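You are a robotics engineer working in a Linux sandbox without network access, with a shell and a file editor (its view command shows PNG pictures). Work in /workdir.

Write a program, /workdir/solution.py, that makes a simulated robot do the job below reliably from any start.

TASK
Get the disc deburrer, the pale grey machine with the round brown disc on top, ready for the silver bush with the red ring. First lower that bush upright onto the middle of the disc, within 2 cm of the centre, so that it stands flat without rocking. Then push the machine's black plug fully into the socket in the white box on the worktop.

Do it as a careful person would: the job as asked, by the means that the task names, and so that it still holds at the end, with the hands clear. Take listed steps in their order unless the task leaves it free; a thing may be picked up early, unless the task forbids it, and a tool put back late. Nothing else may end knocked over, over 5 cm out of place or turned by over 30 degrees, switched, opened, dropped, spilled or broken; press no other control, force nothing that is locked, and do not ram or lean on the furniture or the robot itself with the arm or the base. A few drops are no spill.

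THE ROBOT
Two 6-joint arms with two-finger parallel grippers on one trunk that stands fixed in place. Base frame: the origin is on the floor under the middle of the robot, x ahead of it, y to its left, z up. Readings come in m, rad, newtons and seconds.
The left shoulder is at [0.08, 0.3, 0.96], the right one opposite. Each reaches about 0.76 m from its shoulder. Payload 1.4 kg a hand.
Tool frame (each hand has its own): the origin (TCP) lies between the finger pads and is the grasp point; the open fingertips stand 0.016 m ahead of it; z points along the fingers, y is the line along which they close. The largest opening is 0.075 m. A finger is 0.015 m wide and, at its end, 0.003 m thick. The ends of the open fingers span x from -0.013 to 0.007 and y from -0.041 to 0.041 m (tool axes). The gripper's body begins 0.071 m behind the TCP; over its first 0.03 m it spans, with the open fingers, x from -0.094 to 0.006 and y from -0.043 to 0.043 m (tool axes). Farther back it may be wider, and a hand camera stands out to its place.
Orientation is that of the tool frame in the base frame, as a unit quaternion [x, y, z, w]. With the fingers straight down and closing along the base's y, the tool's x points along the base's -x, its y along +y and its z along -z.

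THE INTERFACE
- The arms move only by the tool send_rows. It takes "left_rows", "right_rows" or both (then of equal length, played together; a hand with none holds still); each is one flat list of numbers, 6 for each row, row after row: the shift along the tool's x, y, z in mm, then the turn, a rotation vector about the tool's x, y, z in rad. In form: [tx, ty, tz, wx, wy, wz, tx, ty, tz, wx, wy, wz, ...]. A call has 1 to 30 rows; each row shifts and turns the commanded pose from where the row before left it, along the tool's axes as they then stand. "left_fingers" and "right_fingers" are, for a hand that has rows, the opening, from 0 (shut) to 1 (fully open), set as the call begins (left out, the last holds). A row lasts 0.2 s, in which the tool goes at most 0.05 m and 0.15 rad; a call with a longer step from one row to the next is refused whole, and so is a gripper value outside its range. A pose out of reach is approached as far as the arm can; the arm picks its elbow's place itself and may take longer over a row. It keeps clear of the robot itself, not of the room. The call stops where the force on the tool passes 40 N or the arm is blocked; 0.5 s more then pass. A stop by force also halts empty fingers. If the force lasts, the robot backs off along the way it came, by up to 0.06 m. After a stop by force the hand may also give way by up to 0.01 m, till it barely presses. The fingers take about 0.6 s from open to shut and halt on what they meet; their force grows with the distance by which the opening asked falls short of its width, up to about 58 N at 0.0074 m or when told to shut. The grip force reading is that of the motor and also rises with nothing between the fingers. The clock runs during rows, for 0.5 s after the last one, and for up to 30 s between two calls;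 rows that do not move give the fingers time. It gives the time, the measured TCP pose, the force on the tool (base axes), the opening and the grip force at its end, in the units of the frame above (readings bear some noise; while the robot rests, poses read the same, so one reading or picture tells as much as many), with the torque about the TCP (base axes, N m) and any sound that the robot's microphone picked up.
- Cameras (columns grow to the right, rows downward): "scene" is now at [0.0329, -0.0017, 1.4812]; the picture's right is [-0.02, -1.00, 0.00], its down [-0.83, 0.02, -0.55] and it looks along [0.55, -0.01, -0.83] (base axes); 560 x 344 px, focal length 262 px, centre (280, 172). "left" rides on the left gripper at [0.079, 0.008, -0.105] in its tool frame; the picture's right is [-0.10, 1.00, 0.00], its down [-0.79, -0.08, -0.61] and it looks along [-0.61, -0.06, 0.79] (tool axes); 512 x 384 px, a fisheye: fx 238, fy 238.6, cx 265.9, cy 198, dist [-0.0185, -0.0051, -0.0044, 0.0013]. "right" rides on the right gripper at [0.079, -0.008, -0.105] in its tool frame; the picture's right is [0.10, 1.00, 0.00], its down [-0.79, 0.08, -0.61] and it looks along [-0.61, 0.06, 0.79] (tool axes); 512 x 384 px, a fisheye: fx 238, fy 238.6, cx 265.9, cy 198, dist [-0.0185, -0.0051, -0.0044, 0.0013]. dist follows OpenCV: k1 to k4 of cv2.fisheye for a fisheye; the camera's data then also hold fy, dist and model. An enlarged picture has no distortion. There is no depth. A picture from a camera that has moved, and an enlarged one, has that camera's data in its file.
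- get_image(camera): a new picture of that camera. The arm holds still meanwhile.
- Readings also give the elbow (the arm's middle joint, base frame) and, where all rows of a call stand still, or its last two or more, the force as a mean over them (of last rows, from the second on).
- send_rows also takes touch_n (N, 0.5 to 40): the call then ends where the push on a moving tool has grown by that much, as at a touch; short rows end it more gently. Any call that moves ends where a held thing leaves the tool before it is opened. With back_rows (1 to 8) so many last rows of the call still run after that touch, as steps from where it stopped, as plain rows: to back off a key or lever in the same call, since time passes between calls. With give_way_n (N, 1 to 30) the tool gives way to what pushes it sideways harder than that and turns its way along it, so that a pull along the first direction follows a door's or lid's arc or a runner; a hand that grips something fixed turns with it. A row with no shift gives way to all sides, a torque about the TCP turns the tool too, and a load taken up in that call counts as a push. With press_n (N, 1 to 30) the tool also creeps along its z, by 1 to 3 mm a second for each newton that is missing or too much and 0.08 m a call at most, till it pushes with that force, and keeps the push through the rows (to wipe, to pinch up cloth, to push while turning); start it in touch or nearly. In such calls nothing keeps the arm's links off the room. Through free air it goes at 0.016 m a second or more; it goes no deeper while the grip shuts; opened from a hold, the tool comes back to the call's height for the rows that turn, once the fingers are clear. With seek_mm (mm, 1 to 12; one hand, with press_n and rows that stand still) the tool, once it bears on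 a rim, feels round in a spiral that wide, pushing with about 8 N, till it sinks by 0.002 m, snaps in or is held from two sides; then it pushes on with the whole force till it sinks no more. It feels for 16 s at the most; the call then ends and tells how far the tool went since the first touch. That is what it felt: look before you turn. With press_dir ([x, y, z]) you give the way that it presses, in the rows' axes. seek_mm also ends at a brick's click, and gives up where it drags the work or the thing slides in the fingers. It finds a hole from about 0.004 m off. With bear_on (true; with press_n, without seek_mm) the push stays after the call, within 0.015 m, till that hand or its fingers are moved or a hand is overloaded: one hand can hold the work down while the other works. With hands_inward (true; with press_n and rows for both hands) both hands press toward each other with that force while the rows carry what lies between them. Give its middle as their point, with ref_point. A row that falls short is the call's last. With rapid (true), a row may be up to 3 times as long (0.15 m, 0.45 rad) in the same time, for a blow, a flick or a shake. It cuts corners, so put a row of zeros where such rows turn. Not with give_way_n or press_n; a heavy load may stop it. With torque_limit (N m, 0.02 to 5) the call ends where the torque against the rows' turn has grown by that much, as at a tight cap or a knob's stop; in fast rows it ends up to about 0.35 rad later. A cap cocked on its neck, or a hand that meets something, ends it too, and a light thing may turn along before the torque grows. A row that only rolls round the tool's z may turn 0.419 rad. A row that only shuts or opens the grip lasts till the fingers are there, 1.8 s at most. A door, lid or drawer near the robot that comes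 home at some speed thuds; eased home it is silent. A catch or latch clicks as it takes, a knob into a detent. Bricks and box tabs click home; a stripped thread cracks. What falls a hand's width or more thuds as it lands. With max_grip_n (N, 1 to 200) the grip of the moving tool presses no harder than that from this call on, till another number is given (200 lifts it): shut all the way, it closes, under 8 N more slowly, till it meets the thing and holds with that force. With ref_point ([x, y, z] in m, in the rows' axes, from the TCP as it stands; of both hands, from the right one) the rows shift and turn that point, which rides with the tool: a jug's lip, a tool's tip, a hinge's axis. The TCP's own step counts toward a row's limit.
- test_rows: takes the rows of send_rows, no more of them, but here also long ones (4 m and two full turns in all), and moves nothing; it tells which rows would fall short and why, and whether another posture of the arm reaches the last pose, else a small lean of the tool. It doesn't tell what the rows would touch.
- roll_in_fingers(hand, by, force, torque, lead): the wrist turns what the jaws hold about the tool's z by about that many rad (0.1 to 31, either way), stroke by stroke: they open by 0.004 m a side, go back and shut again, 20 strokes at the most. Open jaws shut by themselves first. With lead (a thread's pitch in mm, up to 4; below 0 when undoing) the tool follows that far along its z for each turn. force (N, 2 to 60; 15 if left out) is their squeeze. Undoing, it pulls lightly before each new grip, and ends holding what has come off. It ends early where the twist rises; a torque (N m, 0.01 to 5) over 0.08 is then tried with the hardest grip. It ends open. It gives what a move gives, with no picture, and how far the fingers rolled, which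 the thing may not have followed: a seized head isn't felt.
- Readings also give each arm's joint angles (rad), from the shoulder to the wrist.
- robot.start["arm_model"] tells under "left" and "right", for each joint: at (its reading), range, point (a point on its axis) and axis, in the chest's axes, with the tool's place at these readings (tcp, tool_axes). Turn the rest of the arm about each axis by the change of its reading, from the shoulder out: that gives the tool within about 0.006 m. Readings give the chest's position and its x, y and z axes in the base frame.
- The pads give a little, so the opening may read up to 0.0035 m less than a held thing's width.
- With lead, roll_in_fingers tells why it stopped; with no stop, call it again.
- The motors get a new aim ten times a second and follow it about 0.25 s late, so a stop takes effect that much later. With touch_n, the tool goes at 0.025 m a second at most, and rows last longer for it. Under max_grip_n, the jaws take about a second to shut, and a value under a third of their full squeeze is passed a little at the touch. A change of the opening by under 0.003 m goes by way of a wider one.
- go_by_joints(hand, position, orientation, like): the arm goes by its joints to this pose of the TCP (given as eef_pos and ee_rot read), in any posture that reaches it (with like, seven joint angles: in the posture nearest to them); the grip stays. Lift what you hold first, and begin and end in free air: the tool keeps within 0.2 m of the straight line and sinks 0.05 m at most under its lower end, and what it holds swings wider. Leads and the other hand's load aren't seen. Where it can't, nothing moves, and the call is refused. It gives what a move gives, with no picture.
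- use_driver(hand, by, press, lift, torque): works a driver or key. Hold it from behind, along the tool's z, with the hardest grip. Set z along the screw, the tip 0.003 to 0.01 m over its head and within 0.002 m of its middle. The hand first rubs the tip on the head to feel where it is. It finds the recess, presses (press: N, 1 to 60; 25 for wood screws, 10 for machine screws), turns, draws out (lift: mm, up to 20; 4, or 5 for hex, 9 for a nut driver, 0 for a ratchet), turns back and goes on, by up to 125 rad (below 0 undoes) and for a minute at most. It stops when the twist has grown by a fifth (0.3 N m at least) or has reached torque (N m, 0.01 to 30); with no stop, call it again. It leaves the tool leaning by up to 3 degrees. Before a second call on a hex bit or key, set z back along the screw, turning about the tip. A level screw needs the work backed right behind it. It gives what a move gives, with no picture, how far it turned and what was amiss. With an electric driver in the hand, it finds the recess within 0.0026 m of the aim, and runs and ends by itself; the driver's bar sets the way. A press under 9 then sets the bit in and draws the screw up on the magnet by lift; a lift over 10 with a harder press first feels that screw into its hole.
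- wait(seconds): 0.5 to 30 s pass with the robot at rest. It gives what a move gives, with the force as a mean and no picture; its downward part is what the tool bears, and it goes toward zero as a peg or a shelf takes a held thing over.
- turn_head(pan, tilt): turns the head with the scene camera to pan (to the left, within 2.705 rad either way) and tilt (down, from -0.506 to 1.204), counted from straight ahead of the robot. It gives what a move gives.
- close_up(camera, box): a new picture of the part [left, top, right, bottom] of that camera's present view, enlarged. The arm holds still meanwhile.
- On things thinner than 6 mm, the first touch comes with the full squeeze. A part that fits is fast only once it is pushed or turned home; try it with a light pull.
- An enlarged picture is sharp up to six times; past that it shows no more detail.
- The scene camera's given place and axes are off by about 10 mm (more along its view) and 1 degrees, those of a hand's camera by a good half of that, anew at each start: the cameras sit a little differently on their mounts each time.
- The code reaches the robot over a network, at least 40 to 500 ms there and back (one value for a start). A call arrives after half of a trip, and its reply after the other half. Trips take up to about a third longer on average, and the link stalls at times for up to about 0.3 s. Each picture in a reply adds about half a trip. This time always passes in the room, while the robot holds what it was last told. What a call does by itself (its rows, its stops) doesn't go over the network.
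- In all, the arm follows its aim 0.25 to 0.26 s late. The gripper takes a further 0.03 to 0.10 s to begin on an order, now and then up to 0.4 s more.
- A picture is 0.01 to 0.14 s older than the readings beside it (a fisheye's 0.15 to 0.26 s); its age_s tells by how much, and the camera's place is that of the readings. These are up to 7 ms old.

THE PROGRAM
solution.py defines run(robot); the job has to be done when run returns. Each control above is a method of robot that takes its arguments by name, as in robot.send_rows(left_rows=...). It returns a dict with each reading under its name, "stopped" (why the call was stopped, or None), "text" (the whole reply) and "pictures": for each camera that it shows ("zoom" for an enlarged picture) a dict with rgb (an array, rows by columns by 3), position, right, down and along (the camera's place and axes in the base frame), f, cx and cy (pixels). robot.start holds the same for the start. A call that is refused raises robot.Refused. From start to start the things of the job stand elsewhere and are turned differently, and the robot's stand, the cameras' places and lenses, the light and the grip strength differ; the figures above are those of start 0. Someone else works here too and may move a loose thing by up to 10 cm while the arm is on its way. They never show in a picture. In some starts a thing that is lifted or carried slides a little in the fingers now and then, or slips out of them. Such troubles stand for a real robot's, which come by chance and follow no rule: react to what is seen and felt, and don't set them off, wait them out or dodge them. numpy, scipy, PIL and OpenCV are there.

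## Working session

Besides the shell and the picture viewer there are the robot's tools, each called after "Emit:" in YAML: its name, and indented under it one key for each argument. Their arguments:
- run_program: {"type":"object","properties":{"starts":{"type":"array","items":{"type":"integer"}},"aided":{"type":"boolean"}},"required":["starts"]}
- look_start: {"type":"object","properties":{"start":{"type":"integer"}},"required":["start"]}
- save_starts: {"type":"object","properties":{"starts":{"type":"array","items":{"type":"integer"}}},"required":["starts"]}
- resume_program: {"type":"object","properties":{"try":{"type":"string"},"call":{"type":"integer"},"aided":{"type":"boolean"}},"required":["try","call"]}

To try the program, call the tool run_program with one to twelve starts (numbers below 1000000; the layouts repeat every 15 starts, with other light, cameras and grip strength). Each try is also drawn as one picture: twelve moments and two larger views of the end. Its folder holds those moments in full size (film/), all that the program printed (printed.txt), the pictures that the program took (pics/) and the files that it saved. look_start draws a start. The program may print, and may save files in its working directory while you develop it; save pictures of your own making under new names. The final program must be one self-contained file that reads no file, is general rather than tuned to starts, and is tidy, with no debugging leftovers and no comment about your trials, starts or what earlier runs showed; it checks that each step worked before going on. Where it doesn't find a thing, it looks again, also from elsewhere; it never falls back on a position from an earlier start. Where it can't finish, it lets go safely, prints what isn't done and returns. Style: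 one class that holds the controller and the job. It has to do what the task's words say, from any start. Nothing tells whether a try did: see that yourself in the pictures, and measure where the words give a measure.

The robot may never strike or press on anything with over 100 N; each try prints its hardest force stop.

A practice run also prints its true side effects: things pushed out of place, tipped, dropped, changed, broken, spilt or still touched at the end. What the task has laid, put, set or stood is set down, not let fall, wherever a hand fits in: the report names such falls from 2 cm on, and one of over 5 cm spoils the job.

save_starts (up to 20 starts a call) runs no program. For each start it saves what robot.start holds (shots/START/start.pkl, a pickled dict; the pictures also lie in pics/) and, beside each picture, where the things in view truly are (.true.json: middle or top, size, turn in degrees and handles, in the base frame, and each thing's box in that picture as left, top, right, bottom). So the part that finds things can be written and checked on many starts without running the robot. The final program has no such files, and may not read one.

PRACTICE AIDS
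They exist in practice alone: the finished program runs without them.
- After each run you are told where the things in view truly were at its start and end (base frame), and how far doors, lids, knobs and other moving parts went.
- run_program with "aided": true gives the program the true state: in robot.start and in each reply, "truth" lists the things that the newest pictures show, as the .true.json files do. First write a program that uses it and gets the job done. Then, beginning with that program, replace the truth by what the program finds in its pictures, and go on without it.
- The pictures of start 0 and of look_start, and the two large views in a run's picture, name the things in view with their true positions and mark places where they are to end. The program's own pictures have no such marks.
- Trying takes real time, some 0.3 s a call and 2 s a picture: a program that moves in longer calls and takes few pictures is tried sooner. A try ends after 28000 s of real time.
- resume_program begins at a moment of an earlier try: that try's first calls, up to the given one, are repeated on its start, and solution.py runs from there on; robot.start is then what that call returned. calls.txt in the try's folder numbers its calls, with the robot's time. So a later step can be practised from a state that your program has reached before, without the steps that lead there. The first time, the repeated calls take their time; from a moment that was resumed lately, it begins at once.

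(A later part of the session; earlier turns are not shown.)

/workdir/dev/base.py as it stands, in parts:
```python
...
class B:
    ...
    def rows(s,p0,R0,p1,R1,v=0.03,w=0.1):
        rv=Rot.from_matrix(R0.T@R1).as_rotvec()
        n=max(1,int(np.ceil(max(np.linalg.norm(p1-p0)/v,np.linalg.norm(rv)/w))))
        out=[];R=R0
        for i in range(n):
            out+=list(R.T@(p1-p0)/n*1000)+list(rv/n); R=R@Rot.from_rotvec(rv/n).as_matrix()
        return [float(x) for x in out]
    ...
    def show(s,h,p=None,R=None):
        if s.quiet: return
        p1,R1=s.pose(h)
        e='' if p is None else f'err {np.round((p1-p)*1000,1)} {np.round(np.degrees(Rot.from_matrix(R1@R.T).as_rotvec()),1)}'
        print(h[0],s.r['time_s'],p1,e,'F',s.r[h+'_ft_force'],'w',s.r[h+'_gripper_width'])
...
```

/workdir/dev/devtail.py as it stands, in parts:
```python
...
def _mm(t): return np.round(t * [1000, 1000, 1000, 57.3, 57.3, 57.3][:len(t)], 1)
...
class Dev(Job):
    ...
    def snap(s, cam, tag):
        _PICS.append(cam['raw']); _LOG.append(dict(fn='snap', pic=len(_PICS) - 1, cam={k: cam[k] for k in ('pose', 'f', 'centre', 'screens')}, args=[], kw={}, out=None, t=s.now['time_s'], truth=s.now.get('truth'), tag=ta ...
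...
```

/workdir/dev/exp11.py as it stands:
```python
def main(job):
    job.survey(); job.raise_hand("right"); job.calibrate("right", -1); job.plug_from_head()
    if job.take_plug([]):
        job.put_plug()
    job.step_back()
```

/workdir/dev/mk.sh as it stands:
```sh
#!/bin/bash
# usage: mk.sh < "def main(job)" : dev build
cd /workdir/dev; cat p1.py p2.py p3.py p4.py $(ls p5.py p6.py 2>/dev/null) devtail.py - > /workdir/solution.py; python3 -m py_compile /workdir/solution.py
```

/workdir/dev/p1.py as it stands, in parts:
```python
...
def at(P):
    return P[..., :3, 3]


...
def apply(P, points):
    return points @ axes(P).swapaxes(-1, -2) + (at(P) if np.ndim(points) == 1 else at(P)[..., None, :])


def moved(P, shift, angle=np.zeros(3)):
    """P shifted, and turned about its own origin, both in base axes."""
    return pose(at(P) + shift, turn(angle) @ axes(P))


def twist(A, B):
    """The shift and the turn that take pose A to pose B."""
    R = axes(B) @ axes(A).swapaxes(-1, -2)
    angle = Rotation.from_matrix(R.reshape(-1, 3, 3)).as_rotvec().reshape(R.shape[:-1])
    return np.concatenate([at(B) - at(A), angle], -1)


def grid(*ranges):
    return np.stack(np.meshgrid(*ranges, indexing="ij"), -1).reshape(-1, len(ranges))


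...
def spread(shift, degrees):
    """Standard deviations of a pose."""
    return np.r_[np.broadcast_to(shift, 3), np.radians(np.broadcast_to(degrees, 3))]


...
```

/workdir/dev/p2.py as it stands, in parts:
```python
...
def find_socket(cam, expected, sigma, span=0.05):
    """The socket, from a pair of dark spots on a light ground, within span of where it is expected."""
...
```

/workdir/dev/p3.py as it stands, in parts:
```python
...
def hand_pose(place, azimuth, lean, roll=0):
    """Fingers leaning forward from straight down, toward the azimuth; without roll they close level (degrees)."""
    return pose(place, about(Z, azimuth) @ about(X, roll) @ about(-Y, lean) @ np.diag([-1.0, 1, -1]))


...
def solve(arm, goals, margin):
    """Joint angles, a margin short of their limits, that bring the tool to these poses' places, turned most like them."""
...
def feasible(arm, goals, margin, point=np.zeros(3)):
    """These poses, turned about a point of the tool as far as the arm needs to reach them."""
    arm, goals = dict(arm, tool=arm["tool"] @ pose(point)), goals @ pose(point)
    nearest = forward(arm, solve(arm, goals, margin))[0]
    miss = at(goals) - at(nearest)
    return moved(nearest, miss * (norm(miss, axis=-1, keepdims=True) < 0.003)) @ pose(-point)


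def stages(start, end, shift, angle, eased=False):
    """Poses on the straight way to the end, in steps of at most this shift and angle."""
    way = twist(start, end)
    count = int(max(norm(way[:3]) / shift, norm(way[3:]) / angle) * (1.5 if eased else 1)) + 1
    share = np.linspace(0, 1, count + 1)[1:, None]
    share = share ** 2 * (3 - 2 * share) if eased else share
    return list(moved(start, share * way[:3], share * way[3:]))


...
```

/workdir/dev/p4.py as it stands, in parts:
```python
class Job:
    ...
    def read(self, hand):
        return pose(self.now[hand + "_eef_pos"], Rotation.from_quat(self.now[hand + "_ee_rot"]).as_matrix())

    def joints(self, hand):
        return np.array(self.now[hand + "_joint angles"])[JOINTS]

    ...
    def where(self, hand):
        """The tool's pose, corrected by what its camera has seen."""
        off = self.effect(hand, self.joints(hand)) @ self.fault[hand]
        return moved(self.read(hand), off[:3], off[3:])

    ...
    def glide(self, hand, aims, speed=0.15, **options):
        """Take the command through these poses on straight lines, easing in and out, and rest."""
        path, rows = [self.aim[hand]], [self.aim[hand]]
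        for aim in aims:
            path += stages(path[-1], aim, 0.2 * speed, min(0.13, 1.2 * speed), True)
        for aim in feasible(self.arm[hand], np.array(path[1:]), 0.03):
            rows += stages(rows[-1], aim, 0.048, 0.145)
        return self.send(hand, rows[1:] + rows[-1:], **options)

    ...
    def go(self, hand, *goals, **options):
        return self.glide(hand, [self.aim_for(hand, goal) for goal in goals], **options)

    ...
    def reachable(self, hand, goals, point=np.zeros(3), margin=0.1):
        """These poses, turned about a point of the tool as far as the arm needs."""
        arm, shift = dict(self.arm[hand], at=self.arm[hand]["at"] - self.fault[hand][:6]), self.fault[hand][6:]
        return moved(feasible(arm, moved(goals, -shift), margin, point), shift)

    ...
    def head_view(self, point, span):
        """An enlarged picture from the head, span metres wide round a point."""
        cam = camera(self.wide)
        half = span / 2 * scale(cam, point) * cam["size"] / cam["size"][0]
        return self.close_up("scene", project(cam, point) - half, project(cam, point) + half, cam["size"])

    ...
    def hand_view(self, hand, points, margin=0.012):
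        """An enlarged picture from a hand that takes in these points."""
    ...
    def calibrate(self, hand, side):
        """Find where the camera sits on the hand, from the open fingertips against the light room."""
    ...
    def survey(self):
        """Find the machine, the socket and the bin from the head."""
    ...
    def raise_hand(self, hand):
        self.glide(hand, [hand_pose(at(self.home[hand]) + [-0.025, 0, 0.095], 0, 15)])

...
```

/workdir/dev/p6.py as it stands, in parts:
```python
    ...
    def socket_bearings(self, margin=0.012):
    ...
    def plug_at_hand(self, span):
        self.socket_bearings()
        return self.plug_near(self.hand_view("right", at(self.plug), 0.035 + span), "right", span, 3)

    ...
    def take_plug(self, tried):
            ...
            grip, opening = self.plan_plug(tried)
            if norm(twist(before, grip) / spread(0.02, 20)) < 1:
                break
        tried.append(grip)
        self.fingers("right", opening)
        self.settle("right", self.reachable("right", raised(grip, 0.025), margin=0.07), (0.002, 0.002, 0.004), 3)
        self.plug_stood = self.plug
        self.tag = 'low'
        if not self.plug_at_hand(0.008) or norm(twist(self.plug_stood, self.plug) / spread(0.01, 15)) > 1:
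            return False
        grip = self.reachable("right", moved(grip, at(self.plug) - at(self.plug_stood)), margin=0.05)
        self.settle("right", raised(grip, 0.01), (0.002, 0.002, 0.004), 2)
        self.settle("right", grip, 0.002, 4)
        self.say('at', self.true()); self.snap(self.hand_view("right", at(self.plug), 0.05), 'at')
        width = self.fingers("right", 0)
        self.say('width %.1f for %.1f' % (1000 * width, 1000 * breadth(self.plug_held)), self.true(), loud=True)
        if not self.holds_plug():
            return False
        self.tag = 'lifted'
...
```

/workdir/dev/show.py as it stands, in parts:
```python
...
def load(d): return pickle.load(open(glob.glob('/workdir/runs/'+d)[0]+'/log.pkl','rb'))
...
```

```bash
cd /workdir/dev; cat > exp12.py <<'E'
RESUME=('034_start3',23)
def main(job):
    h='right'; S=at(job.socket)
    def series(tag):
        first=None; out=[]
        for i in range(4):
            corners = apply(job.socket, grid((-0.042, 0.042), (-0.042, 0.042), [0]))
            cam=job.hand_view(h,corners,0.03); f=find_socket(cam,job.socket,spread(0.02,4),0.05)
            if f['score']: 
                out.append(f['pose']); 
        print(tag,[list(_mm(twist(out[-1],P))[[0,2,4]]) for P in out[:-1]], 'last',_mm(twist(job.socket,out[-1])))
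    here=job.where(h); high = moved(here, max(0.01, job.socket[2, 3] + 0.075 - here[2, 3]) * Z)
    job.go(h, job.reachable(h, high), job.reachable(h, hand_pose(S + [0, 0, 0.085], 10, 30)), speed=0.1); series('view')
    job.go(h, job.reachable(h, hand_pose(S + [0.06, 0, 0.06], 10, 50))); series('fwd')
    job.go(h, job.reachable(h, hand_pose(S + [0, 0, 0.04], 10, 20))); series('vert')
    job.go(h, job.reachable(h, hand_pose(S + [0, 0, 0.04], 80, 45))); series('side')
    job.go(h, job.reachable(h, hand_pose(S + [-0.08, -0.15, 0.12], 45, 45))); series('aside')
E
bash mk.sh < exp12.py
```

```text
(no output)
```

Emit:
resume_program:
  try: "034_start3"
  call: 23
  aided: true

```text
start 3: the program ran to its end; ended at 66 s after 25 calls; force stops 0; side effects: none; picture: runs/035_start3/film.png
truly, at the start (base frame, m): red-ringed short bush middle [0.515, 0.207, 0.899], turned -164.0 degrees; abrasive disc middle [0.597, 0.05, 0.961], turned to 0.0 degrees (shut 0.0, open 360.0); disc deburrer plug middle [0.651, -0.085, 0.891], turned 25.0 degrees; socket middle [0.557, -0.097, 0.898], turned 90.0 degrees; reject bin middle [0.64, 0.31, 0.915], turned 90.0 degrees; suction head middle [0.595, -0.48, 0.89], turned 90.0 degrees; vent button middle [0.595, -0.48, 0.922], slid to -0.0 (shut 0.0, open 0.003); disc deburrer cord middle [0.653, -0.094, 0.887]; black nest plate middle [0.499, -0.687, 0.8], turned 90.0 degrees
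truly, at the end (base frame, m): red-ringed short bush middle [0.515, 0.207, 0.899], turned -164.0 degrees; abrasive disc middle [0.597, 0.05, 0.961], turned to 0.0 degrees (shut 0.0, open 360.0); disc deburrer plug middle [0.651, -0.085, 0.891], turned 25.0 degrees; socket middle [0.557, -0.097, 0.898], turned 90.0 degrees; reject bin middle [0.64, 0.31, 0.915], turned 90.0 degrees; disc deburrer cord middle [0.653, -0.094, 0.887]; suction head middle [0.595, -0.48, 0.89], turned 90.0 degrees; machined bush middle [0.8, -0.092, 0.902], turned 90.0 degrees; finished part carrier middle [0.8, -0.06, 0.876], turned 90.0 degrees; square cover plate middle [0.876, -0.26, 0.871], turned 86.0 degrees; machined bush middle [0.868, -0.092, 0.902], turned 90.0 degrees; square cover plate middle [0.878, -0.365, 0.871], turned 91.0 degrees
truly, parts that move: abrasive disc turns from 0 (shut) to 360 (open) degrees: 0 at the start, 0 to 0 on the way, 0 at the end; vent button slides from 0 (shut) to 3 (open) mm: -0 at the start, -0 to -0 on the way, -0 at the end
view [[np.float64(-6.9), np.float64(-9.4), np.float64(1.4)], [np.float64(-0.1), np.float64(-0.1), np.float64(0.0)], [np.float64(-0.1), np.float64(-0.0), np.float64(0.0)]] last [ 1.5 -3.1  3.9 -0.1  0.2  0.2]
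fwd [[np.float64(10.1), np.float64(15.1), np.float64(-2.2)], [np.float64(0.0), np.float64(-0.1), np.float64(-0.0)], [np.float64(-0.0), np.float64(-0.1), np.float64(-0.0)]] last [ 0.7 -5.4  1.2 -0.1  0.2 -0.3]
vert [[np.float64(-23.2), np.float64(-32.7), np.float64(5.1)], [np.float64(-10.6), np.float64(-14.7), np.float64(2.4)], [np.float64(0.1), np.float64(0.0), np.float64(0.0)]] last [ 4.6 -1.2  5.6 -0.2  0.3  0.3]
side [[np.float64(-13.3), np.float64(-17.4), np.float64(2.9)], [np.float64(-0.1), np.float64(-0.1), np.float64(-0.1)], [np.float64(-0.0), np.float64(-0.0), np.float64(-0.0)]] last [ 7.4 -3.1  4.3  0.3  0.   0.1]
aside [[np.float64(24.3), np.float64(37.3), np.float64(-4.8)], [np.float64(4.9), np.float64(7.3), np.float64(-0.9)], [np.float64(-0.2), np.float64(0.2), np.float64(-0.0)]] last [-0.5 -5.6 -3.2 -0.1  0.2 -0. ]
```

```bash
cd /workdir/dev; cat > t_dbg.py <<'E'
exec(open('/workdir/dev/show.py').read().split("if __name__")[0])
L=load('035_start3'); st=L['state']; k=[1000,1000,1000,57,57,57]
es=L['log']
for i in range(0,len(es),4):
    for e in es[i:i+4]:
        print(twist(es[i+3]['cam']['pose'],e['cam']['pose'])*k, 'cam in socket',twist(inv(es[i+3]['out']['pose'])@es[i+3]['cam']['pose'],inv(e['out']['pose'])@e['cam']['pose'])*k)
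    print()
for m in st['moves']: print(m[7],m[4],twist(m[2],m[1])*k)
E
python3 t_dbg.py; tail -25 ../runs/035_start3/calls.txt | tr '\n' ';'; ls ../runs/035_start3 ../runs/035_start3/pics | head -30
```

```text
[ 0.67  0.11  1.86  0.19 -0.53 -0.03] cam in socket [ 4.26  1.99  7.96  0.8  -1.94 -0.06]
[ 0.    0.    0.    0.   -0.01 -0.01] cam in socket [ 0.03  0.06  0.03 -0.02 -0.03 -0.03]
[ 0.  0.  0.  0. -0. -0.] cam in socket [-0.01  0.05 -0.03 -0.01 -0.03 -0.02]
[0. 0. 0. 0. 0. 0.] cam in socket [0. 0. 0. 0. 0. 0.]

[-1.26 -0.68 -2.13 -0.15  0.42  0.01] cam in socket [ -9.16  -3.86 -13.63  -0.99   2.55   0.06]
[-0.09  0.11 -0.1  -0.    0.02  0.01] cam in socket [-0.13  0.07 -0.02 -0.03  0.03 -0.  ]
[-0.09  0.01 -0.11 -0.    0.01  0.  ] cam in socket [-0.07  0.05 -0.01 -0.02  0.02 -0.  ]
[0. 0. 0. 0. 0. 0.] cam in socket [0. 0. 0. 0. 0. 0.]

[ 0.18  0.03  1.62  0.14 -0.33 -0.01] cam in socket [13.59  6.07 24.32  2.05 -5.37 -0.04]
[ 0.3   0.14  1.43  0.15 -0.37 -0.01] cam in socket [ 6.95  3.11 11.01  1.   -2.72 -0.02]
[ 0.1  -0.    0.01 -0.    0.   -0.  ] cam in socket [ 0.02 -0.01 -0.02 -0.01 -0.    0.  ]
[0. 0. 0. 0. 0. 0.] cam in socket [0. 0. 0. 0. 0. 0.]

[ 0.87  0.03  1.97  0.08 -0.44 -0.01] cam in socket [10.59  2.67 17.06  0.94 -3.28  0.  ]
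[ 0.    0.1   0.   -0.   -0.02  0.01] cam in socket [ 0.1   0.03  0.1   0.    0.06 -0.01]
[ 0.    0.1   0.   -0.   -0.01  0.  ] cam in socket [ 0.03  0.04  0.03  0.01  0.01 -0.  ]
[0. 0. 0. 0. 0. 0.] cam in socket [0. 0. 0. 0. 0. 0.]

[-1.33  0.35 -2.2   0.04  0.48  0.02] cam in socket [-16.91   0.41 -24.51   0.09   5.22   0.08]
[-0.47  0.11 -0.44  0.02  0.13  0.02] cam in socket [-3.2   0.01 -5.    0.    1.06  0.04]
[-0.21  0.    0.08  0.01  0.01  0.01] cam in socket [ 0.11  0.04  0.07 -0.02  0.04  0.02]
[0. 0. 0. 0. 0. 0.] cam in socket [0. 0. 0. 0. 0. 0.]

40.9 [0.39 0.9  0.56 1.18 1.67 0.16] [-0.93  1.66  0.64 -0.05 -0.   -0.26]
45.6 [0.38 0.79 0.98 0.59 1.72 0.12] [ 5.84 -1.59 -0.66 -0.25 -0.31 -0.13]
50.4 [0.38 1.04 0.49 1.23 1.65 0.17] [ 1.68  3.37 13.43  1.07 -2.1   0.12]
57.2 [ 0.24  1.02  0.52  1.27  0.87 -1.03] [-0.45 -1.8  -1.66  0.11 -0.03  0.2 ]
62.9 [-0.01  0.28  1.49  0.89  1.03 -0.66] [ 4.24 -3.24 12.92 -0.01 -1.73 -0.69]
24 40.9 s send_rows;25 41.2 s close_up;26 42.0 s close_up;27 42.7 s close_up;28 43.4 s close_up;29 45.6 s send_rows;30 45.9 s close_up;31 46.6 s close_up;32 47.3 s close_up;33 48.0 s close_up;34 50.4 s send_rows;35 50.7 s close_up;36 51.4 s close_up;37 52.0 s close_up;38 52.7 s close_up;39 57.2 s send_rows;40 57.5 s close_up;41 58.1 s close_up;42 58.8 s close_up;43 59.5 s close_up;44 62.9 s send_rows;45 63.1 s close_up;46 63.9 s close_up;47 64.6 s close_up;48 65.3 s close_up;../runs/035_start3:
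calls.txt
film
film.png
lines.txt
log.pkl
pics
printed.txt
solution.py

../runs/035_start3/pics:
032_zoom.json
032_zoom.png
033_zoom.json
033_zoom.png
034_zoom.json
034_zoom.png
035_zoom.json
035_zoom.png
037_zoom.json
037_zoom.png
038_zoom.json
038_zoom.png
040_zoom.json
040_zoom.png
041_zoom.json
041_zoom.png
043_zoom.json
043_zoom.png
044_zoom.json
```

```bash
cd /workdir/dev; cat > exp12.py <<'E'
RESUME=('034_start3',23)
def main(job):
    h='right'; S=at(job.socket)
    def series(tag,n=4):
        out=[]
        for i in range(n):
            corners = apply(job.socket, grid((-0.042, 0.042), (-0.042, 0.042), [0]))
            cam=job.hand_view(h,corners,0.03); f=find_socket(cam,job.socket,spread(0.02,4),0.05)
            if f['score']: out.append(inv(f['pose'])@cam['pose'])
        print(tag,*[_mm(twist(out[-1],P)[3:]/1000*57.3) for P in out[:-1]], np.round(job.joints(h),2))
    here=job.where(h); high = moved(here, max(0.01, job.socket[2, 3] + 0.075 - here[2, 3]) * Z)
    A=job.reachable(h, hand_pose(S + [0, 0, 0.06], 10, 50)); B=job.reachable(h, hand_pose(S + [0, 0, 0.06], 10, 30))
    job.go(h, job.reachable(h, high), A); job.robot.wait(seconds=2)
    job.go(h,B)
    for i in range(3): job.snap(job.head_view(S+0.1*Z,0.3),'head'); time.sleep(0.5)
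    job.go(h,A); series('A fast')
    job.go(h,B,speed=0.04); series('B slow')
    job.go(h,A,speed=0.04); series('A slow')
    job.go(h,moved(A,0.04*Z)); series('up')
    job.go(h,A); series('down')
    job.go(h,moved(A,0.005*Z)); series('small up',3)
    job.go(h,job.reachable(h, hand_pose(S + [0, 0, 0.06], 60, 50))); series('az')
import time
E
bash mk.sh < exp12.py
```

```text
(no output)
```

Emit:
resume_program:
  try: "034_start3"
  call: 23
  aided: true

```text
start 3: the program ran to its end; ended at 83 s after 40 calls; force stops 0; side effects: none; picture: runs/036_start3/film.png
truly, at the start (base frame, m): red-ringed short bush middle [0.515, 0.207, 0.899], turned -164.0 degrees; abrasive disc middle [0.597, 0.05, 0.961], turned to 0.0 degrees (shut 0.0, open 360.0); disc deburrer plug middle [0.651, -0.085, 0.891], turned 25.0 degrees; socket middle [0.557, -0.097, 0.898], turned 90.0 degrees; reject bin middle [0.64, 0.31, 0.915], turned 90.0 degrees; suction head middle [0.595, -0.48, 0.89], turned 90.0 degrees; vent button middle [0.595, -0.48, 0.922], slid to -0.0 (shut 0.0, open 0.003); disc deburrer cord middle [0.653, -0.094, 0.887]; black nest plate middle [0.499, -0.687, 0.8], turned 90.0 degrees
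truly, at the end (base frame, m): red-ringed short bush middle [0.515, 0.207, 0.899], turned -164.0 degrees; abrasive disc middle [0.597, 0.05, 0.961], turned to 0.0 degrees (shut 0.0, open 360.0); disc deburrer plug middle [0.651, -0.085, 0.891], turned 25.0 degrees; socket middle [0.557, -0.097, 0.898], turned 90.0 degrees; disc deburrer cord middle [0.653, -0.094, 0.887]; reject bin middle [0.64, 0.31, 0.915], turned 90.0 degrees; machined bush middle [0.8, -0.092, 0.902], turned 90.0 degrees; finished part carrier middle [0.8, -0.06, 0.876], turned 90.0 degrees; machined bush middle [0.868, -0.092, 0.902], turned 90.0 degrees; machined bush middle [0.868, -0.027, 0.902], turned 90.0 degrees; square cover plate middle [0.876, -0.26, 0.871], turned 86.0 degrees; parts scale middle [0.87, 0.14, 0.879], turned 90.0 degrees
truly, parts that move: abrasive disc turns from 0 (shut) to 360 (open) degrees: 0 at the start, 0 to 0 on the way, 0 at the end; vent button slides from 0 (shut) to 3 (open) mm: -0 at the start, -0 to -0 on the way, -0 at the end
A fast [-2.4  5.4 -0.1] [-1.4  3.3  0.1] [0. 0. 0.] [0.4 0.5 1.4 0.4 1.7 0.1]
B slow [ 1.5 -3.2  0. ] [0.1 0.  0. ] [ 0.1 -0.   0. ] [0.4 0.9 0.5 1.2 1.7 0.2]
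A slow [-0.1  0.2 -0. ] [-0.  0. -0.] [-0.  0. -0.] [0.4 0.6 1.4 0.4 1.8 0.1]
up [-0.   0.1  0. ] [-0.  0.  0.] [0. 0. 0.] [0.4 0.6 1.2 0.6 1.8 0.1]
down [ 0. -0.  0.] [ 0. -0.  0.] [ 0. -0.  0.] [0.4 0.6 1.4 0.4 1.8 0.1]
small up [-0. -0.  0.] [0. 0. 0.] [0.4 0.6 1.4 0.4 1.8 0.1]
az [-0. -0. -0.] [-0.  0.  0.] [0. 0. 0.] [ 0.3  0.7  1.1  0.7  1.  -0.6]
```

```bash
cd /workdir/dev; python3 show.py 430 '036_start3@0:3'
```

```text
(no output)
```

View /workdir/dev/t.png

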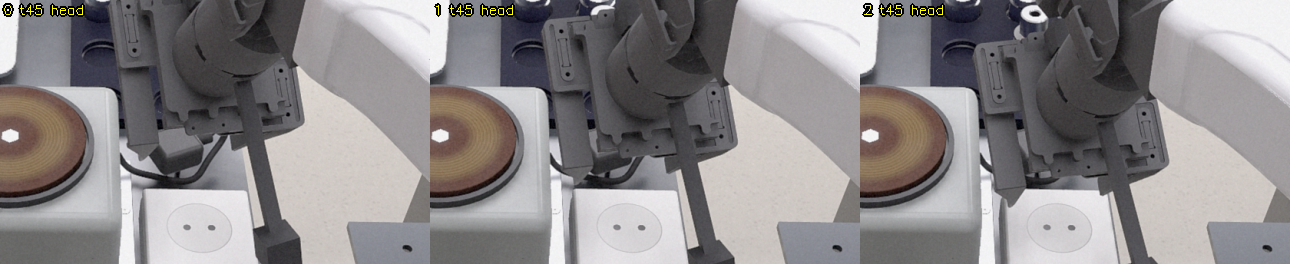

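```bash
cd /workdir/dev
python3 - <<'E'
s=open('p4.py').read()
s=s.replace('''        for aim in feasible(self.arm[hand], np.array(path[1:]), 0.03):
            rows += stages(rows[-1], aim, 0.048, 0.145)
''','''        swings = np.abs(np.diff(solve(self.arm[hand], np.array(path), 0.03), axis=0) / JOINT_STEPS).max(1)
        for aim, swing in zip(feasible(self.arm[hand], np.array(path[1:]), 0.03), swings):
            rows += stages(rows[-1], aim, 0.048, 0.145, least=swing)
''')
open('p4.py','w').write(s)
s=open('p3.py').read()
s=s.replace('''def stages(start, end, shift, angle, eased=False):''','''def stages(start, end, shift, angle, eased=False, least=0):''')
s=s.replace('''norm(way[3:]) / angle) * (1.5''','''norm(way[3:]) / angle, least) * (1.5''')
s=s.replace('''GIVE =''','''JOINT_STEPS = np.array([1, 1, 1, 1.5, 2, 2]) * 0.06     # rad in a row: any faster, the links trail their motors
GIVE =''')
open('p3.py','w').write(s)
E
cat > exp12.py <<'E'
RESUME=('034_start3',23)
def main(job):
    h='right'; S=at(job.socket)
    def series(tag,n=3):
        out=[]
        for i in range(n):
            corners = apply(job.socket, grid((-0.042, 0.042), (-0.042, 0.042), [0]))
            cam=job.hand_view(h,corners,0.03); f=find_socket(cam,job.socket,spread(0.02,4),0.05)
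            if f['score']: out.append(inv(f['pose'])@cam['pose'])
        print(tag,*[_mm(twist(out[-1],P)) for P in out[:-1]], np.round(job.joints(h),2),job.now['time_s'])
    here=job.where(h); high = moved(here, max(0.01, job.socket[2, 3] + 0.075 - here[2, 3]) * Z)
    A=job.reachable(h, hand_pose(S + [0, 0, 0.07], 10, 50)); B=job.reachable(h, hand_pose(S + [0, 0, 0.07], 10, 30))
    job.go(h, job.reachable(h, high), A); job.robot.wait(seconds=2)
    for k in (1,1.6,0.6):
        JOINT_STEPS[:]=np.array([1, 1, 1, 1.5, 2, 2]) * 0.06*k
        job.go(h,B); series('B %g'%k)
        job.go(h,A); series('A %g'%k)
E
bash mk.sh < exp12.py
```

```text
(no output)
```

Emit:
resume_program:
  try: "034_start3"
  call: 23
  aided: true

```text
start 3: the program ran to its end; ended at 83 s after 26 calls; force stops 0; side effects: none; picture: runs/037_start3/film.png
truly, at the start (base frame, m): red-ringed short bush middle [0.515, 0.207, 0.899], turned -164.0 degrees; abrasive disc middle [0.597, 0.05, 0.961], turned to 0.0 degrees (shut 0.0, open 360.0); disc deburrer plug middle [0.651, -0.085, 0.891], turned 25.0 degrees; socket middle [0.557, -0.097, 0.898], turned 90.0 degrees; reject bin middle [0.64, 0.31, 0.915], turned 90.0 degrees; suction head middle [0.595, -0.48, 0.89], turned 90.0 degrees; vent button middle [0.595, -0.48, 0.922], slid to -0.0 (shut 0.0, open 0.003); disc deburrer cord middle [0.653, -0.094, 0.887]; black nest plate middle [0.499, -0.687, 0.8], turned 90.0 degrees
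truly, at the end (base frame, m): red-ringed short bush middle [0.515, 0.207, 0.899], turned -164.0 degrees; abrasive disc middle [0.597, 0.05, 0.961], turned to 0.0 degrees (shut 0.0, open 360.0); disc deburrer plug middle [0.651, -0.085, 0.891], turned 25.0 degrees; socket middle [0.557, -0.097, 0.898], turned 90.0 degrees; disc deburrer cord middle [0.653, -0.094, 0.887]; reject bin middle [0.64, 0.31, 0.915], turned 90.0 degrees; machined bush middle [0.8, -0.092, 0.902], turned 90.0 degrees; finished part carrier middle [0.8, -0.06, 0.876], turned 90.0 degrees; machined bush middle [0.868, -0.092, 0.902], turned 90.0 degrees; machined bush middle [0.868, -0.027, 0.902], turned 90.0 degrees; square cover plate middle [0.876, -0.26, 0.871], turned 86.0 degrees; parts scale middle [0.87, 0.14, 0.879], turned 90.0 degrees; square cover plate middle [0.878, -0.365, 0.871], turned 91.0 degrees
truly, parts that move: abrasive disc turns from 0 (shut) to 360 (open) degrees: 0 at the start, 0 to 0 on the way, 0 at the end; vent button slides from 0 (shut) to 3 (open) mm: -0 at the start, -0 to -0 on the way, -0 at the end
B 1 [ 0.8  0.4  1.4  0.2 -0.4  0. ] [-0.   0.2  0.  -0.  -0.  -0. ] [0.4 0.9 0.6 1.2 1.7 0.2] 47.8
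A 1 [ 0.1 -0.1 -0.   0.  -0.  -0. ] [ 0.1 -0.2 -0.   0.   0.   0. ] [0.4 0.6 1.3 0.5 1.8 0.1] 54.0
B 1.6 [ 7.   3.1 14.5  1.5 -3.   0. ] [ 0. -0.  0.  0. -0.  0.] [0.4 0.9 0.5 1.2 1.7 0.2] 59.4
A 1.6 [-1.  -0.7 -1.5 -0.1  0.3  0. ] [-0.1 -0.1 -0.2  0.   0.   0. ] [0.4 0.6 1.4 0.5 1.8 0.1] 64.9
B 0.6 [ 1.4  0.7  2.4  0.2 -0.6 -0. ] [ 0.   0.1  0.  -0.  -0.  -0. ] [0.4 0.9 0.5 1.2 1.7 0.2] 73.0
A 0.6 [ 0.1  0.  -0.  -0.  -0.  -0. ] [ 0.  0. -0. -0.  0. -0.] [0.4 0.6 1.3 0.5 1.8 0.1] 81.2
```

```bash
cd /workdir/dev; python3 - <<'E'
s=open('p4.py').read()
s=s.replace('''        swings = np.abs(np.diff(solve(self.arm[hand], np.array(path), 0.03), axis=0) / JOINT_STEPS).max(1)
''','''        swings = np.abs(np.diff(1 / solve(self.arm[hand], np.array(path), 0.03)[:, 2])) / ELBOW_STEP
''')
open('p4.py','w').write(s)
s=open('p3.py').read()
s=s.replace('''JOINT_STEPS = np.array([1, 1, 1, 1.5, 2, 2]) * 0.06     # rad in a row: any faster, the links trail their motors
''','''ELBOW_STEP = 0.07                                   # a row's change of 1 / elbow angle; faster, the arm trails its readings
''')
open('p3.py','w').write(s)
s=open('exp12.py').read()
s=s.replace("JOINT_STEPS[:]=np.array([1, 1, 1, 1.5, 2, 2]) * 0.06*k","globals()['ELBOW_STEP']=0.07*k")
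open('exp12.py','w').write(s)
E
bash mk.sh < exp12.py
```

```text
(no output)
```

Emit:
resume_program:
  try: "034_start3"
  call: 23
  aided: true

```text
start 3: the program ran to its end; ended at 86 s after 26 calls; force stops 0; side effects: none; picture: runs/038_start3/film.png
truly, at the start (base frame, m): red-ringed short bush middle [0.515, 0.207, 0.899], turned -164.0 degrees; abrasive disc middle [0.597, 0.05, 0.961], turned to 0.0 degrees (shut 0.0, open 360.0); disc deburrer plug middle [0.651, -0.085, 0.891], turned 25.0 degrees; socket middle [0.557, -0.097, 0.898], turned 90.0 degrees; reject bin middle [0.64, 0.31, 0.915], turned 90.0 degrees; suction head middle [0.595, -0.48, 0.89], turned 90.0 degrees; vent button middle [0.595, -0.48, 0.922], slid to -0.0 (shut 0.0, open 0.003); disc deburrer cord middle [0.653, -0.094, 0.887]; black nest plate middle [0.499, -0.687, 0.8], turned 90.0 degrees
truly, at the end (base frame, m): red-ringed short bush middle [0.515, 0.207, 0.899], turned -164.0 degrees; abrasive disc middle [0.597, 0.05, 0.961], turned to 0.0 degrees (shut 0.0, open 360.0); disc deburrer plug middle [0.651, -0.085, 0.891], turned 25.0 degrees; socket middle [0.557, -0.097, 0.898], turned 90.0 degrees; disc deburrer cord middle [0.653, -0.094, 0.887]; reject bin middle [0.64, 0.31, 0.915], turned 90.0 degrees; machined bush middle [0.8, -0.092, 0.902], turned 90.0 degrees; finished part carrier middle [0.8, -0.06, 0.876], turned 90.0 degrees; machined bush middle [0.868, -0.092, 0.902], turned 90.0 degrees; machined bush middle [0.868, -0.027, 0.902], turned 90.0 degrees; square cover plate middle [0.876, -0.26, 0.871], turned 86.0 degrees; parts scale middle [0.87, 0.14, 0.879], turned 90.0 degrees; square cover plate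 middle [0.878, -0.365, 0.871], turned 91.0 degrees
truly, parts that move: abrasive disc turns from 0 (shut) to 360 (open) degrees: 0 at the start, 0 to 0 on the way, 0 at the end; vent button slides from 0 (shut) to 3 (open) mm: -0 at the start, -0 to -0 on the way, -0 at the end
B 1 [ 0.   0.1  0.1  0.  -0.   0. ] [ 0.   0.1  0.1 -0.  -0.   0. ] [0.4 0.9 0.5 1.2 1.7 0.2] 48.0
A 1 [ 0.1 -0.  -0.   0.  -0.  -0. ] [ 0.1 -0.1 -0.   0.   0.   0. ] [0.4 0.6 1.3 0.5 1.8 0.1] 54.8
B 1.6 [ 0.   0.2  0.2 -0.  -0.  -0. ] [ 0.1 -0.   0.1  0.   0.   0. ] [0.4 0.9 0.6 1.2 1.7 0.2] 60.5
A 1.6 [-0.  -0.  -0.1 -0.   0.  -0. ] [-0.  0.  0. -0.  0. -0.] [0.4 0.6 1.4 0.5 1.8 0.1] 66.3
B 0.6 [-0.   0.1  0.1 -0.  -0.   0. ] [ 0.   0.1  0.1 -0.  -0.  -0. ] [0.4 0.9 0.5 1.2 1.7 0.2] 74.9
A 0.6 [ 0.  0. -0. -0.  0. -0.] [ 0. -0. -0. -0.  0. -0.] [0.4 0.6 1.3 0.5 1.8 0.1] 83.6
```

```bash
cd /workdir/dev
sed -i 's/^ELBOW_STEP = 0.07 /ELBOW_STEP = 0.08 /' p3.py
python3 - <<'E'
s=open('p6.py').read()
s=s.replace('''        if not self.plug_at_hand(0.008) or norm(twist(self.plug_stood, self.plug) / spread(0.01, 15)) > 1:
            return False
''','''        if self.plug_at_hand(0.008) and norm(twist(self.plug_stood, self.plug) / spread(0.01, 15)) > 1:
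            return False
''')
open('p6.py','w').write(s)
E
bash mk.sh < exp11.py
```

```text
(no output)
```

Emit:
run_program:
  starts: [3,13]
  aided: true

```text
start 3: the program ran to its end; ended at 101 s after 52 calls; force stops 0; side effects: none; picture: runs/039_start3/film.png
truly, at the start (base frame, m): red-ringed short bush middle [0.515, 0.207, 0.899], turned -164.0 degrees; abrasive disc middle [0.597, 0.05, 0.961], turned to 0.0 degrees (shut 0.0, open 360.0); disc deburrer plug middle [0.651, -0.085, 0.891], turned 25.0 degrees; socket middle [0.557, -0.097, 0.898], turned 90.0 degrees; reject bin middle [0.64, 0.31, 0.915], turned 90.0 degrees; suction head middle [0.595, -0.48, 0.89], turned 90.0 degrees; vent button middle [0.595, -0.48, 0.922], slid to -0.0 (shut 0.0, open 0.003); disc deburrer cord middle [0.653, -0.094, 0.887]; black nest plate middle [0.499, -0.687, 0.8], turned 90.0 degrees
truly, at the end (base frame, m): red-ringed short bush middle [0.515, 0.207, 0.899], turned -164.0 degrees; abrasive disc middle [0.597, 0.05, 0.961], turned to 0.0 degrees (shut 0.0, open 360.0); disc deburrer plug middle [0.628, -0.112, 0.899], turned 52.0 degrees; socket middle [0.557, -0.097, 0.898], turned 90.0 degrees; reject bin middle [0.64, 0.31, 0.915], turned 90.0 degrees; disc deburrer cord middle [0.652, -0.098, 0.884]; suction head middle [0.595, -0.48, 0.89], turned 90.0 degrees; machined bush middle [0.8, -0.092, 0.902], turned 90.0 degrees; finished part carrier middle [0.8, -0.06, 0.876], turned 90.0 degrees; square cover plate middle [0.876, -0.26, 0.871], turned 86.0 degrees; machined bush middle [0.868, -0.092, 0.902], turned 90.0 degrees; square cover plate middle [0.878, -0.365, 0.871], turned 91.0 degrees
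truly, parts that move: abrasive disc turns from 0 (shut) to 360 (open) degrees: 0 at the start, 0 to 0 on the way, 0 at the end; vent button slides from 0 (shut) to 3 (open) mm: -0 at the start, -0 to -0 on the way, -0 at the end; parts scale tare button slides from 0 (shut) to 2 (open) mm: -0 at the start, -0 to -0 on the way, -0 at the end
 12  13.0 plan e -63 swivel 90 lean 55 h -2 yaw 0 roll -5 az 26 open 53 gap 4.2 short 0.0 seat 0.17 cost 1.09 [-23.2   0.    7.4] 26031
 16  24.6 plan e -69 swivel 90 lean 60 h -1 yaw 0 roll -5 az 20 open 53 gap 6.1 short 0.0 seat 0.19 cost 1.12 [-23.4   0.    7. ] 24916
 27  44.1 width 39.4 for 39.4 TRUE [ 95.  12. -17.] yaw 23.0 tilt 4
 29  46.1 seating 0.22
 44  78.0 stand TRUE [98. 12. -7.] yaw 21.0 tilt 4
 45  79.8 open TRUE [ 73.  -6. -11.] yaw 67.0 tilt 14

start 13: the program ran to its end; ended at 43 s after 25 calls; force stops 0; side effects: none; picture: runs/039_start13/film.png
truly, at the start (base frame, m): red-ringed short bush middle [0.568, 0.098, 0.899], turned 152.0 degrees; abrasive disc middle [0.647, -0.05, 0.961], turned to 0.0 degrees (shut 0.0, open 360.0); disc deburrer plug middle [0.713, -0.201, 0.891], turned 3.0 degrees; socket middle [0.607, -0.197, 0.898], turned 90.0 degrees; reject bin middle [0.69, 0.21, 0.915], turned 90.0 degrees; suction head middle [0.645, -0.58, 0.89], turned 90.0 degrees; vent button middle [0.645, -0.58, 0.922], slid to -0.0 (shut 0.0, open 0.003)
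truly, at the end (base frame, m): red-ringed short bush middle [0.568, 0.098, 0.899], turned 152.0 degrees; abrasive disc middle [0.647, -0.05, 0.961], turned to 0.0 degrees (shut 0.0, open 360.0); disc deburrer plug middle [0.713, -0.201, 0.891], turned 3.0 degrees; socket middle [0.607, -0.197, 0.898], turned 90.0 degrees; disc deburrer cord middle [0.709, -0.199, 0.887]; machined bush middle [0.85, -0.192, 0.902], turned 90.0 degrees; finished part carrier middle [0.85, -0.16, 0.876], turned 90.0 degrees; reject bin middle [0.69, 0.21, 0.915], turned 90.0 degrees; machined bush middle [0.918, -0.192, 0.902], turned 90.0 degrees; machined bush middle [0.918, -0.127, 0.902], turned 90.0 degrees; square cover plate middle [0.926, -0.36, 0.871], turned 86.0 degrees; suction head middle [0.645, -0.58, 0.89], turned 90.0 degrees; parts scale middle [0.92, 0.04, 0.879], turned 90.0 degrees; square cover plate middle [0.928, -0.465, 0.871], turned 91.0 degrees
truly, parts that move: abrasive disc turns from 0 (shut) to 360 (open) degrees: 0 at the start, 0 to 0 on the way, 0 at the end; vent button slides from 0 (shut) to 3 (open) mm: -0 at the start, -0 to -0 on the way, -0 at the end
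 12  12.2 plan e -88 swivel 90 lean 45 h -6 yaw 0 roll 0 az 2 open 51 gap 16.1 short 0.0 seat 2.33 cost 3.02 [-22.2   0.    5.2] 24078
 15  23.2 plan e -84 swivel 90 lean 50 h -5 yaw 0 roll 0 az 6 open 51 gap 13.4 short 0.0 seat 3.15 cost 3.73 [-22.5   0.    4.9] 23583
 22  38.4 open TRUE [106.  -4. -18.] yaw 3.0 tilt 1
```

```bash
cd /workdir/dev; cat ../runs/039_start3/lines.txt | cut -c1-170 | tail -n +5; echo; cat ../runs/039_start13/lines.txt | cut -c1-170; python3 show.py 260 '039_start3@7:19' '039_start13@7:10'
```

```text
 14  24.6 settle right True 1 [ 2.  -0.1  1.3  0.1  0.1  0.2] lead [ 1.2  3.8 -2.5  0.  -0.4 -0.3]
 15  24.6 bearings right True 0.72 1.00 [-6.9 -1.6 -6.8 -0.1  0.1 -0.3]
 16  24.6 plug hover 0.73 0.82 w14 [ 91.1   7.2 -17.6] yaw 20 tilt 4 TRUE [ 94.  12. -18.] yaw 25.0 tilt 0
 16  24.6 plan e -69 swivel 90 lean 60 h -1 yaw 0 roll -5 az 20 open 53 gap 6.1 short 0.0 seat 0.19 cost 1.12 [-23.4   0.    7. ] 24916
 19  34.2 settle right True 2 [ 0.8  0.5  1.8  0.   0.2 -0.3] lead [-0.8  2.  -5.7 -0.4  0.3  0.1]
 20  34.2 bearings right True 0.66 1.00 [ 0.5 -0.  -0.1  0.2 -0.3 -0.3]
 21  34.2 plug low 0.71 0.76 w9 [ 94.1   7.7 -17.2] yaw 15 tilt 5 TRUE [ 94.  12. -18.] yaw 25.0 tilt 0
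 23  39.0 settle right False 2 [ 0.3  1.3  3.2 -0.  -0.2 -0.1] lead [-1.3  1.  -8.9 -0.4  0.4  0.5]
 25  41.7 settle right True 2 [ 0.   0.8  1.4  0.1 -0.1  0.1] lead [-1.  -0.2 -9.5 -0.6  0.7  0.3]
 25  41.7 at TRUE [ 94.  12. -18.] yaw 25.0 tilt 0
 27  44.1 width 39.4 for 39.4 TRUE [ 95.  12. -17.] yaw 23.0 tilt 4
 29  46.1 plug lifted 0.72 0.20 w2 [ 98.6   9.4 -13.7] yaw 20 tilt 9 TRUE [ 91.  11. -13.] yaw 22.0 tilt 5
 29  46.1 seating 0.22
 32  57.1 settle right True 1 [ 0.6  0.  -1.2  0.   0.1  0.3] lead [-5.8  3.6  5.9  1.9  0.8  0.4]
 33  57.1 bearings right True 0.54 1.00 [-10.1   2.8  -4.3  -0.7   0.2   0.9]
 34  57.1 plug over 0.69 0.88 w27 [-9.3  3.9 20.6] yaw 90 tilt 2 TRUE [-10.   2.  22.] yaw 89.0 tilt 2
 34  57.1 held [ 1.4 -1.4  2.7 -0.1  0.9 -0.2] 0.0391
 38  65.2 settle right False 4 [-0.4  0.6 -3.7  0.1  0.7 -0. ] lead [-3.   2.7  8.1  0.8  0.1  0.1]
 39  65.2 bearings right False 0.47 1.00 [0. 0. 0. 0. 0. 0.]
 42  75.3 settle right True 1 [ 1.   0.2  4.2 -0.1  0.2 -0.1] lead [ 4.1 -4.6 -5.8 -0.3 -1.  -0.5]
 44  78.0 settle right True 2 [ 1.1 -1.4  2.1 -0.  -0.5 -0.1] lead [ 1.7 -2.5 -7.4 -0.3  0.  -0.3]
 44  78.0 stand TRUE [98. 12. -7.] yaw 21.0 tilt 4
 45  79.8 open TRUE [ 73.  -6. -11.] yaw 67.0 tilt 14
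 47  84.8 bearings right True 0.67 0.54 [ 9.2  3.3  1.5  1.8 -1.4 -1.2]
 48  84.8 plug left 0.54 0.48 w1 [16.7  4.  22.9] yaw 80 tilt 30 TRUE [ 71. -15. -10.] yaw 52.0 tilt 37
 50  92.7 bearings right True 0.61 0.87 [ 1.1  2.4  4.6  0.4 -0.1  0.1]
 51  92.7 plug head 0.52 0.57 w5 [ 70.4 -19.8 -16.8] yaw 56 tilt 6 TRUE [ 71. -15. -10.] yaw 52.0 tilt 37
 51  92.7 plug head 0.82 0.82 w19 [ 74.7 -16.2 -14.7] yaw 52 tilt 36 TRUE [ 71. -15. -10.] yaw 52.0 tilt 37
 52  92.7 plug head2 0.76 0.88 w22 [ 75.  -16.2 -14.3] yaw 51 tilt 39 TRUE [ 71. -15. -10.] yaw 52.0 tilt 37

 10  12.2 bearings right True 0.63 1.00 [  9.9  -3.1 -32.   -1.    4.2   1.4]
 11  12.2 plug head 0.75 0.85 w31 [102.7  -2.4 -18. ] yaw 3 tilt 6 TRUE [106.  -4. -18.] yaw 3.0 tilt 1
 12  12.2 plug head2 0.66 0.82 w23 [ 99.9  -1.7 -15.5] yaw 2 tilt 6 TRUE [106.  -4. -18.] yaw 3.0 tilt 1
 12  12.2 plan e -88 swivel 90 lean 45 h -6 yaw 0 roll 0 az 2 open 51 gap 16.1 short 0.0 seat 2.33 cost 3.02 [-22.2   0.    5.2] 24078
 13  23.2 settle right True 0 [ 0.9 -0.9  0.9  0.1 -0.1  0.3] lead [ 1.1  1.2 -1.4 -0.1  0.  -0.4]
 14  23.2 bearings right True 0.78 0.99 [-13.1  -9.1  -7.5  -0.7   1.3   0. ]
 15  23.2 plug hover 0.64 0.71 w18 [ 93.9  -5.5 -20.1] yaw 6 tilt 8 TRUE [106.  -4. -18.] yaw 3.0 tilt 1
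 15  23.2 plan e -84 swivel 90 lean 50 h -5 yaw 0 roll 0 az 6 open 51 gap 13.4 short 0.0 seat 3.15 cost 3.73 [-22.5   0.    4.9] 23583
 19  34.6 settle right True 3 [ 0.9  0.   1.1  0.2 -0.3 -0. ] lead [ 0.3 -2.5 10.4 -0.2 -1.1  0. ]
 20  34.6 bearings right True 0.80 0.95 [ 7.2  4.7  7.4  0.4 -1.   0.2]
 21  34.6 plug low 0.77 0.84 w29 [105.1  -3.4 -17.9] yaw 2 tilt 1 TRUE [106.  -4. -18.] yaw 3.0 tilt 1
 22  38.4 open TRUE [106.  -4. -18.] yaw 3.0 tilt 1
 24  42.0 bearings right True 0.76 1.00 [-1.7 -3.7 -1.8 -0.4  0.1 -0.2]
 25  42.0 plug left 0.77 0.89 w32 [103.1  -3.5 -16.5] yaw 4 tilt 2 TRUE [106.  -4. -18.] yaw 3.0 tilt 1
```

View /workdir/dev/t.png

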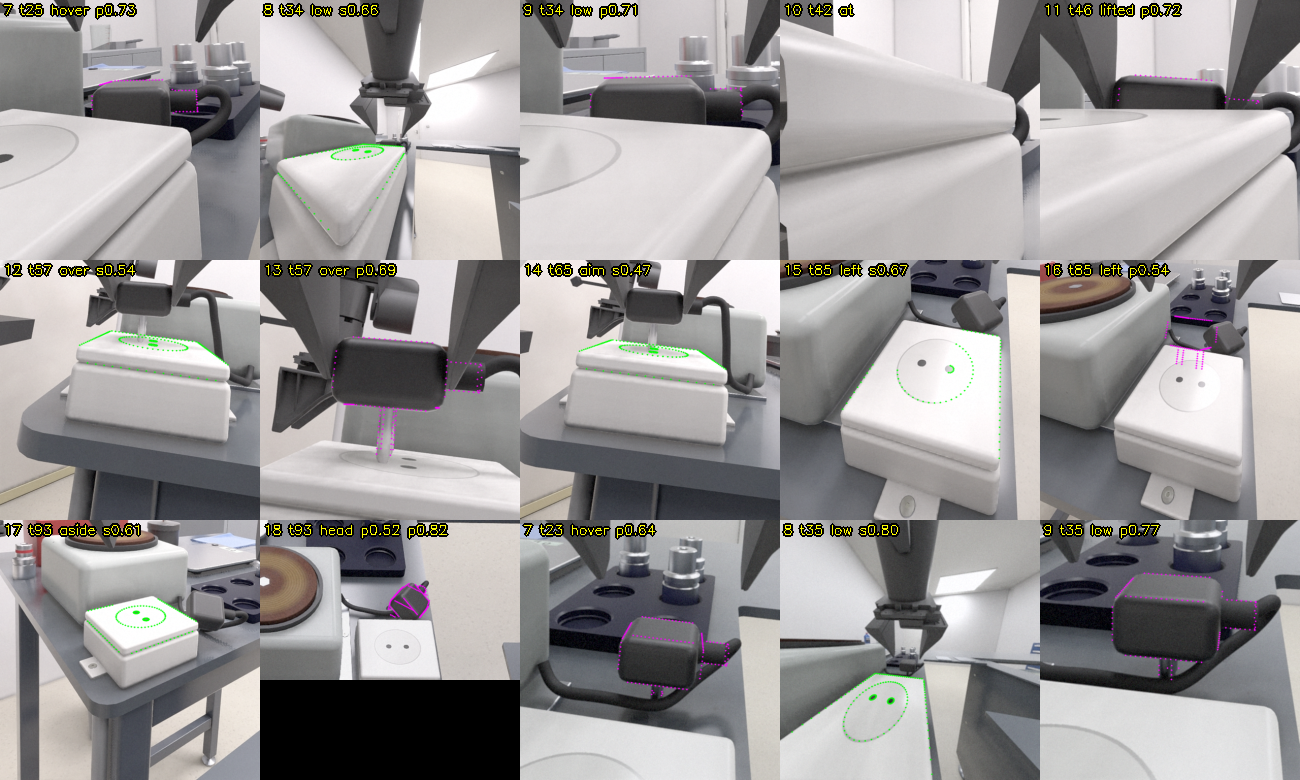

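```bash
cd /workdir/dev; sed -i 's/^ELBOW_STEP = 0.08 /ELBOW_STEP = 0.05 /' p3.py; cat > exp13.py <<'E'
def main(job):
    h='right'
    job.survey(); job.raise_hand(h); job.calibrate(h,-1); S=at(job.socket)
    job.go(h, hand_pose(S + [-0.08, -0.15, 0.12], 45, 45)); job.socket_bearings(0.05)
    job.data=[]
    for d,az,lean in (((-.08,-.15,.12),45,45),((0,0,.08),10,45),((.08,0,.07),5,45),((0,0,.06),10,25),((-.03,0,.07),50,45),((0,-.02,.06),90,45),((0,-.03,.06),115,15),((-.04,0,.06),60,10),((-.04,0,.06),0,10),((0,0,.10),-40,25),((-.03,-.03,.09),-85,5),((0,0,.08),10,45),((-.08,-.05,.1),20,35)):
        job.go(h, job.reachable(h, hand_pose(S + d, az, lean)))
        out=[]
        for i in range(3):
            corners = apply(job.socket, grid((-0.042, 0.042), (-0.042, 0.042), [0]))
            cam=job.hand_view(h,corners,0.03); f=find_socket(cam,job.socket,spread(0.02,3),0.05)
            if f['score']>0.45: out.append((job.socket@inv(f['pose'])@job.where(h),f['score']))
            if i==0: job.now.update(job.robot.wait(seconds=1.5)); 
            if i==1: break
        if len(out)==2:
            job.data.append((job.joints(h),job.read(h),out[1][0],job.now[h+'_ft_force']))
            print(az,lean,'lag %.1f'%(1000*norm(twist(out[0][0],out[1][0])[:3])),'%.2f'%out[1][1],_mm(twist(job.read(h),out[1][0])),'q3 %.2f'%job.joints(h)[2])
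E
bash mk.sh < exp13.py
```

```text
(no output)
```

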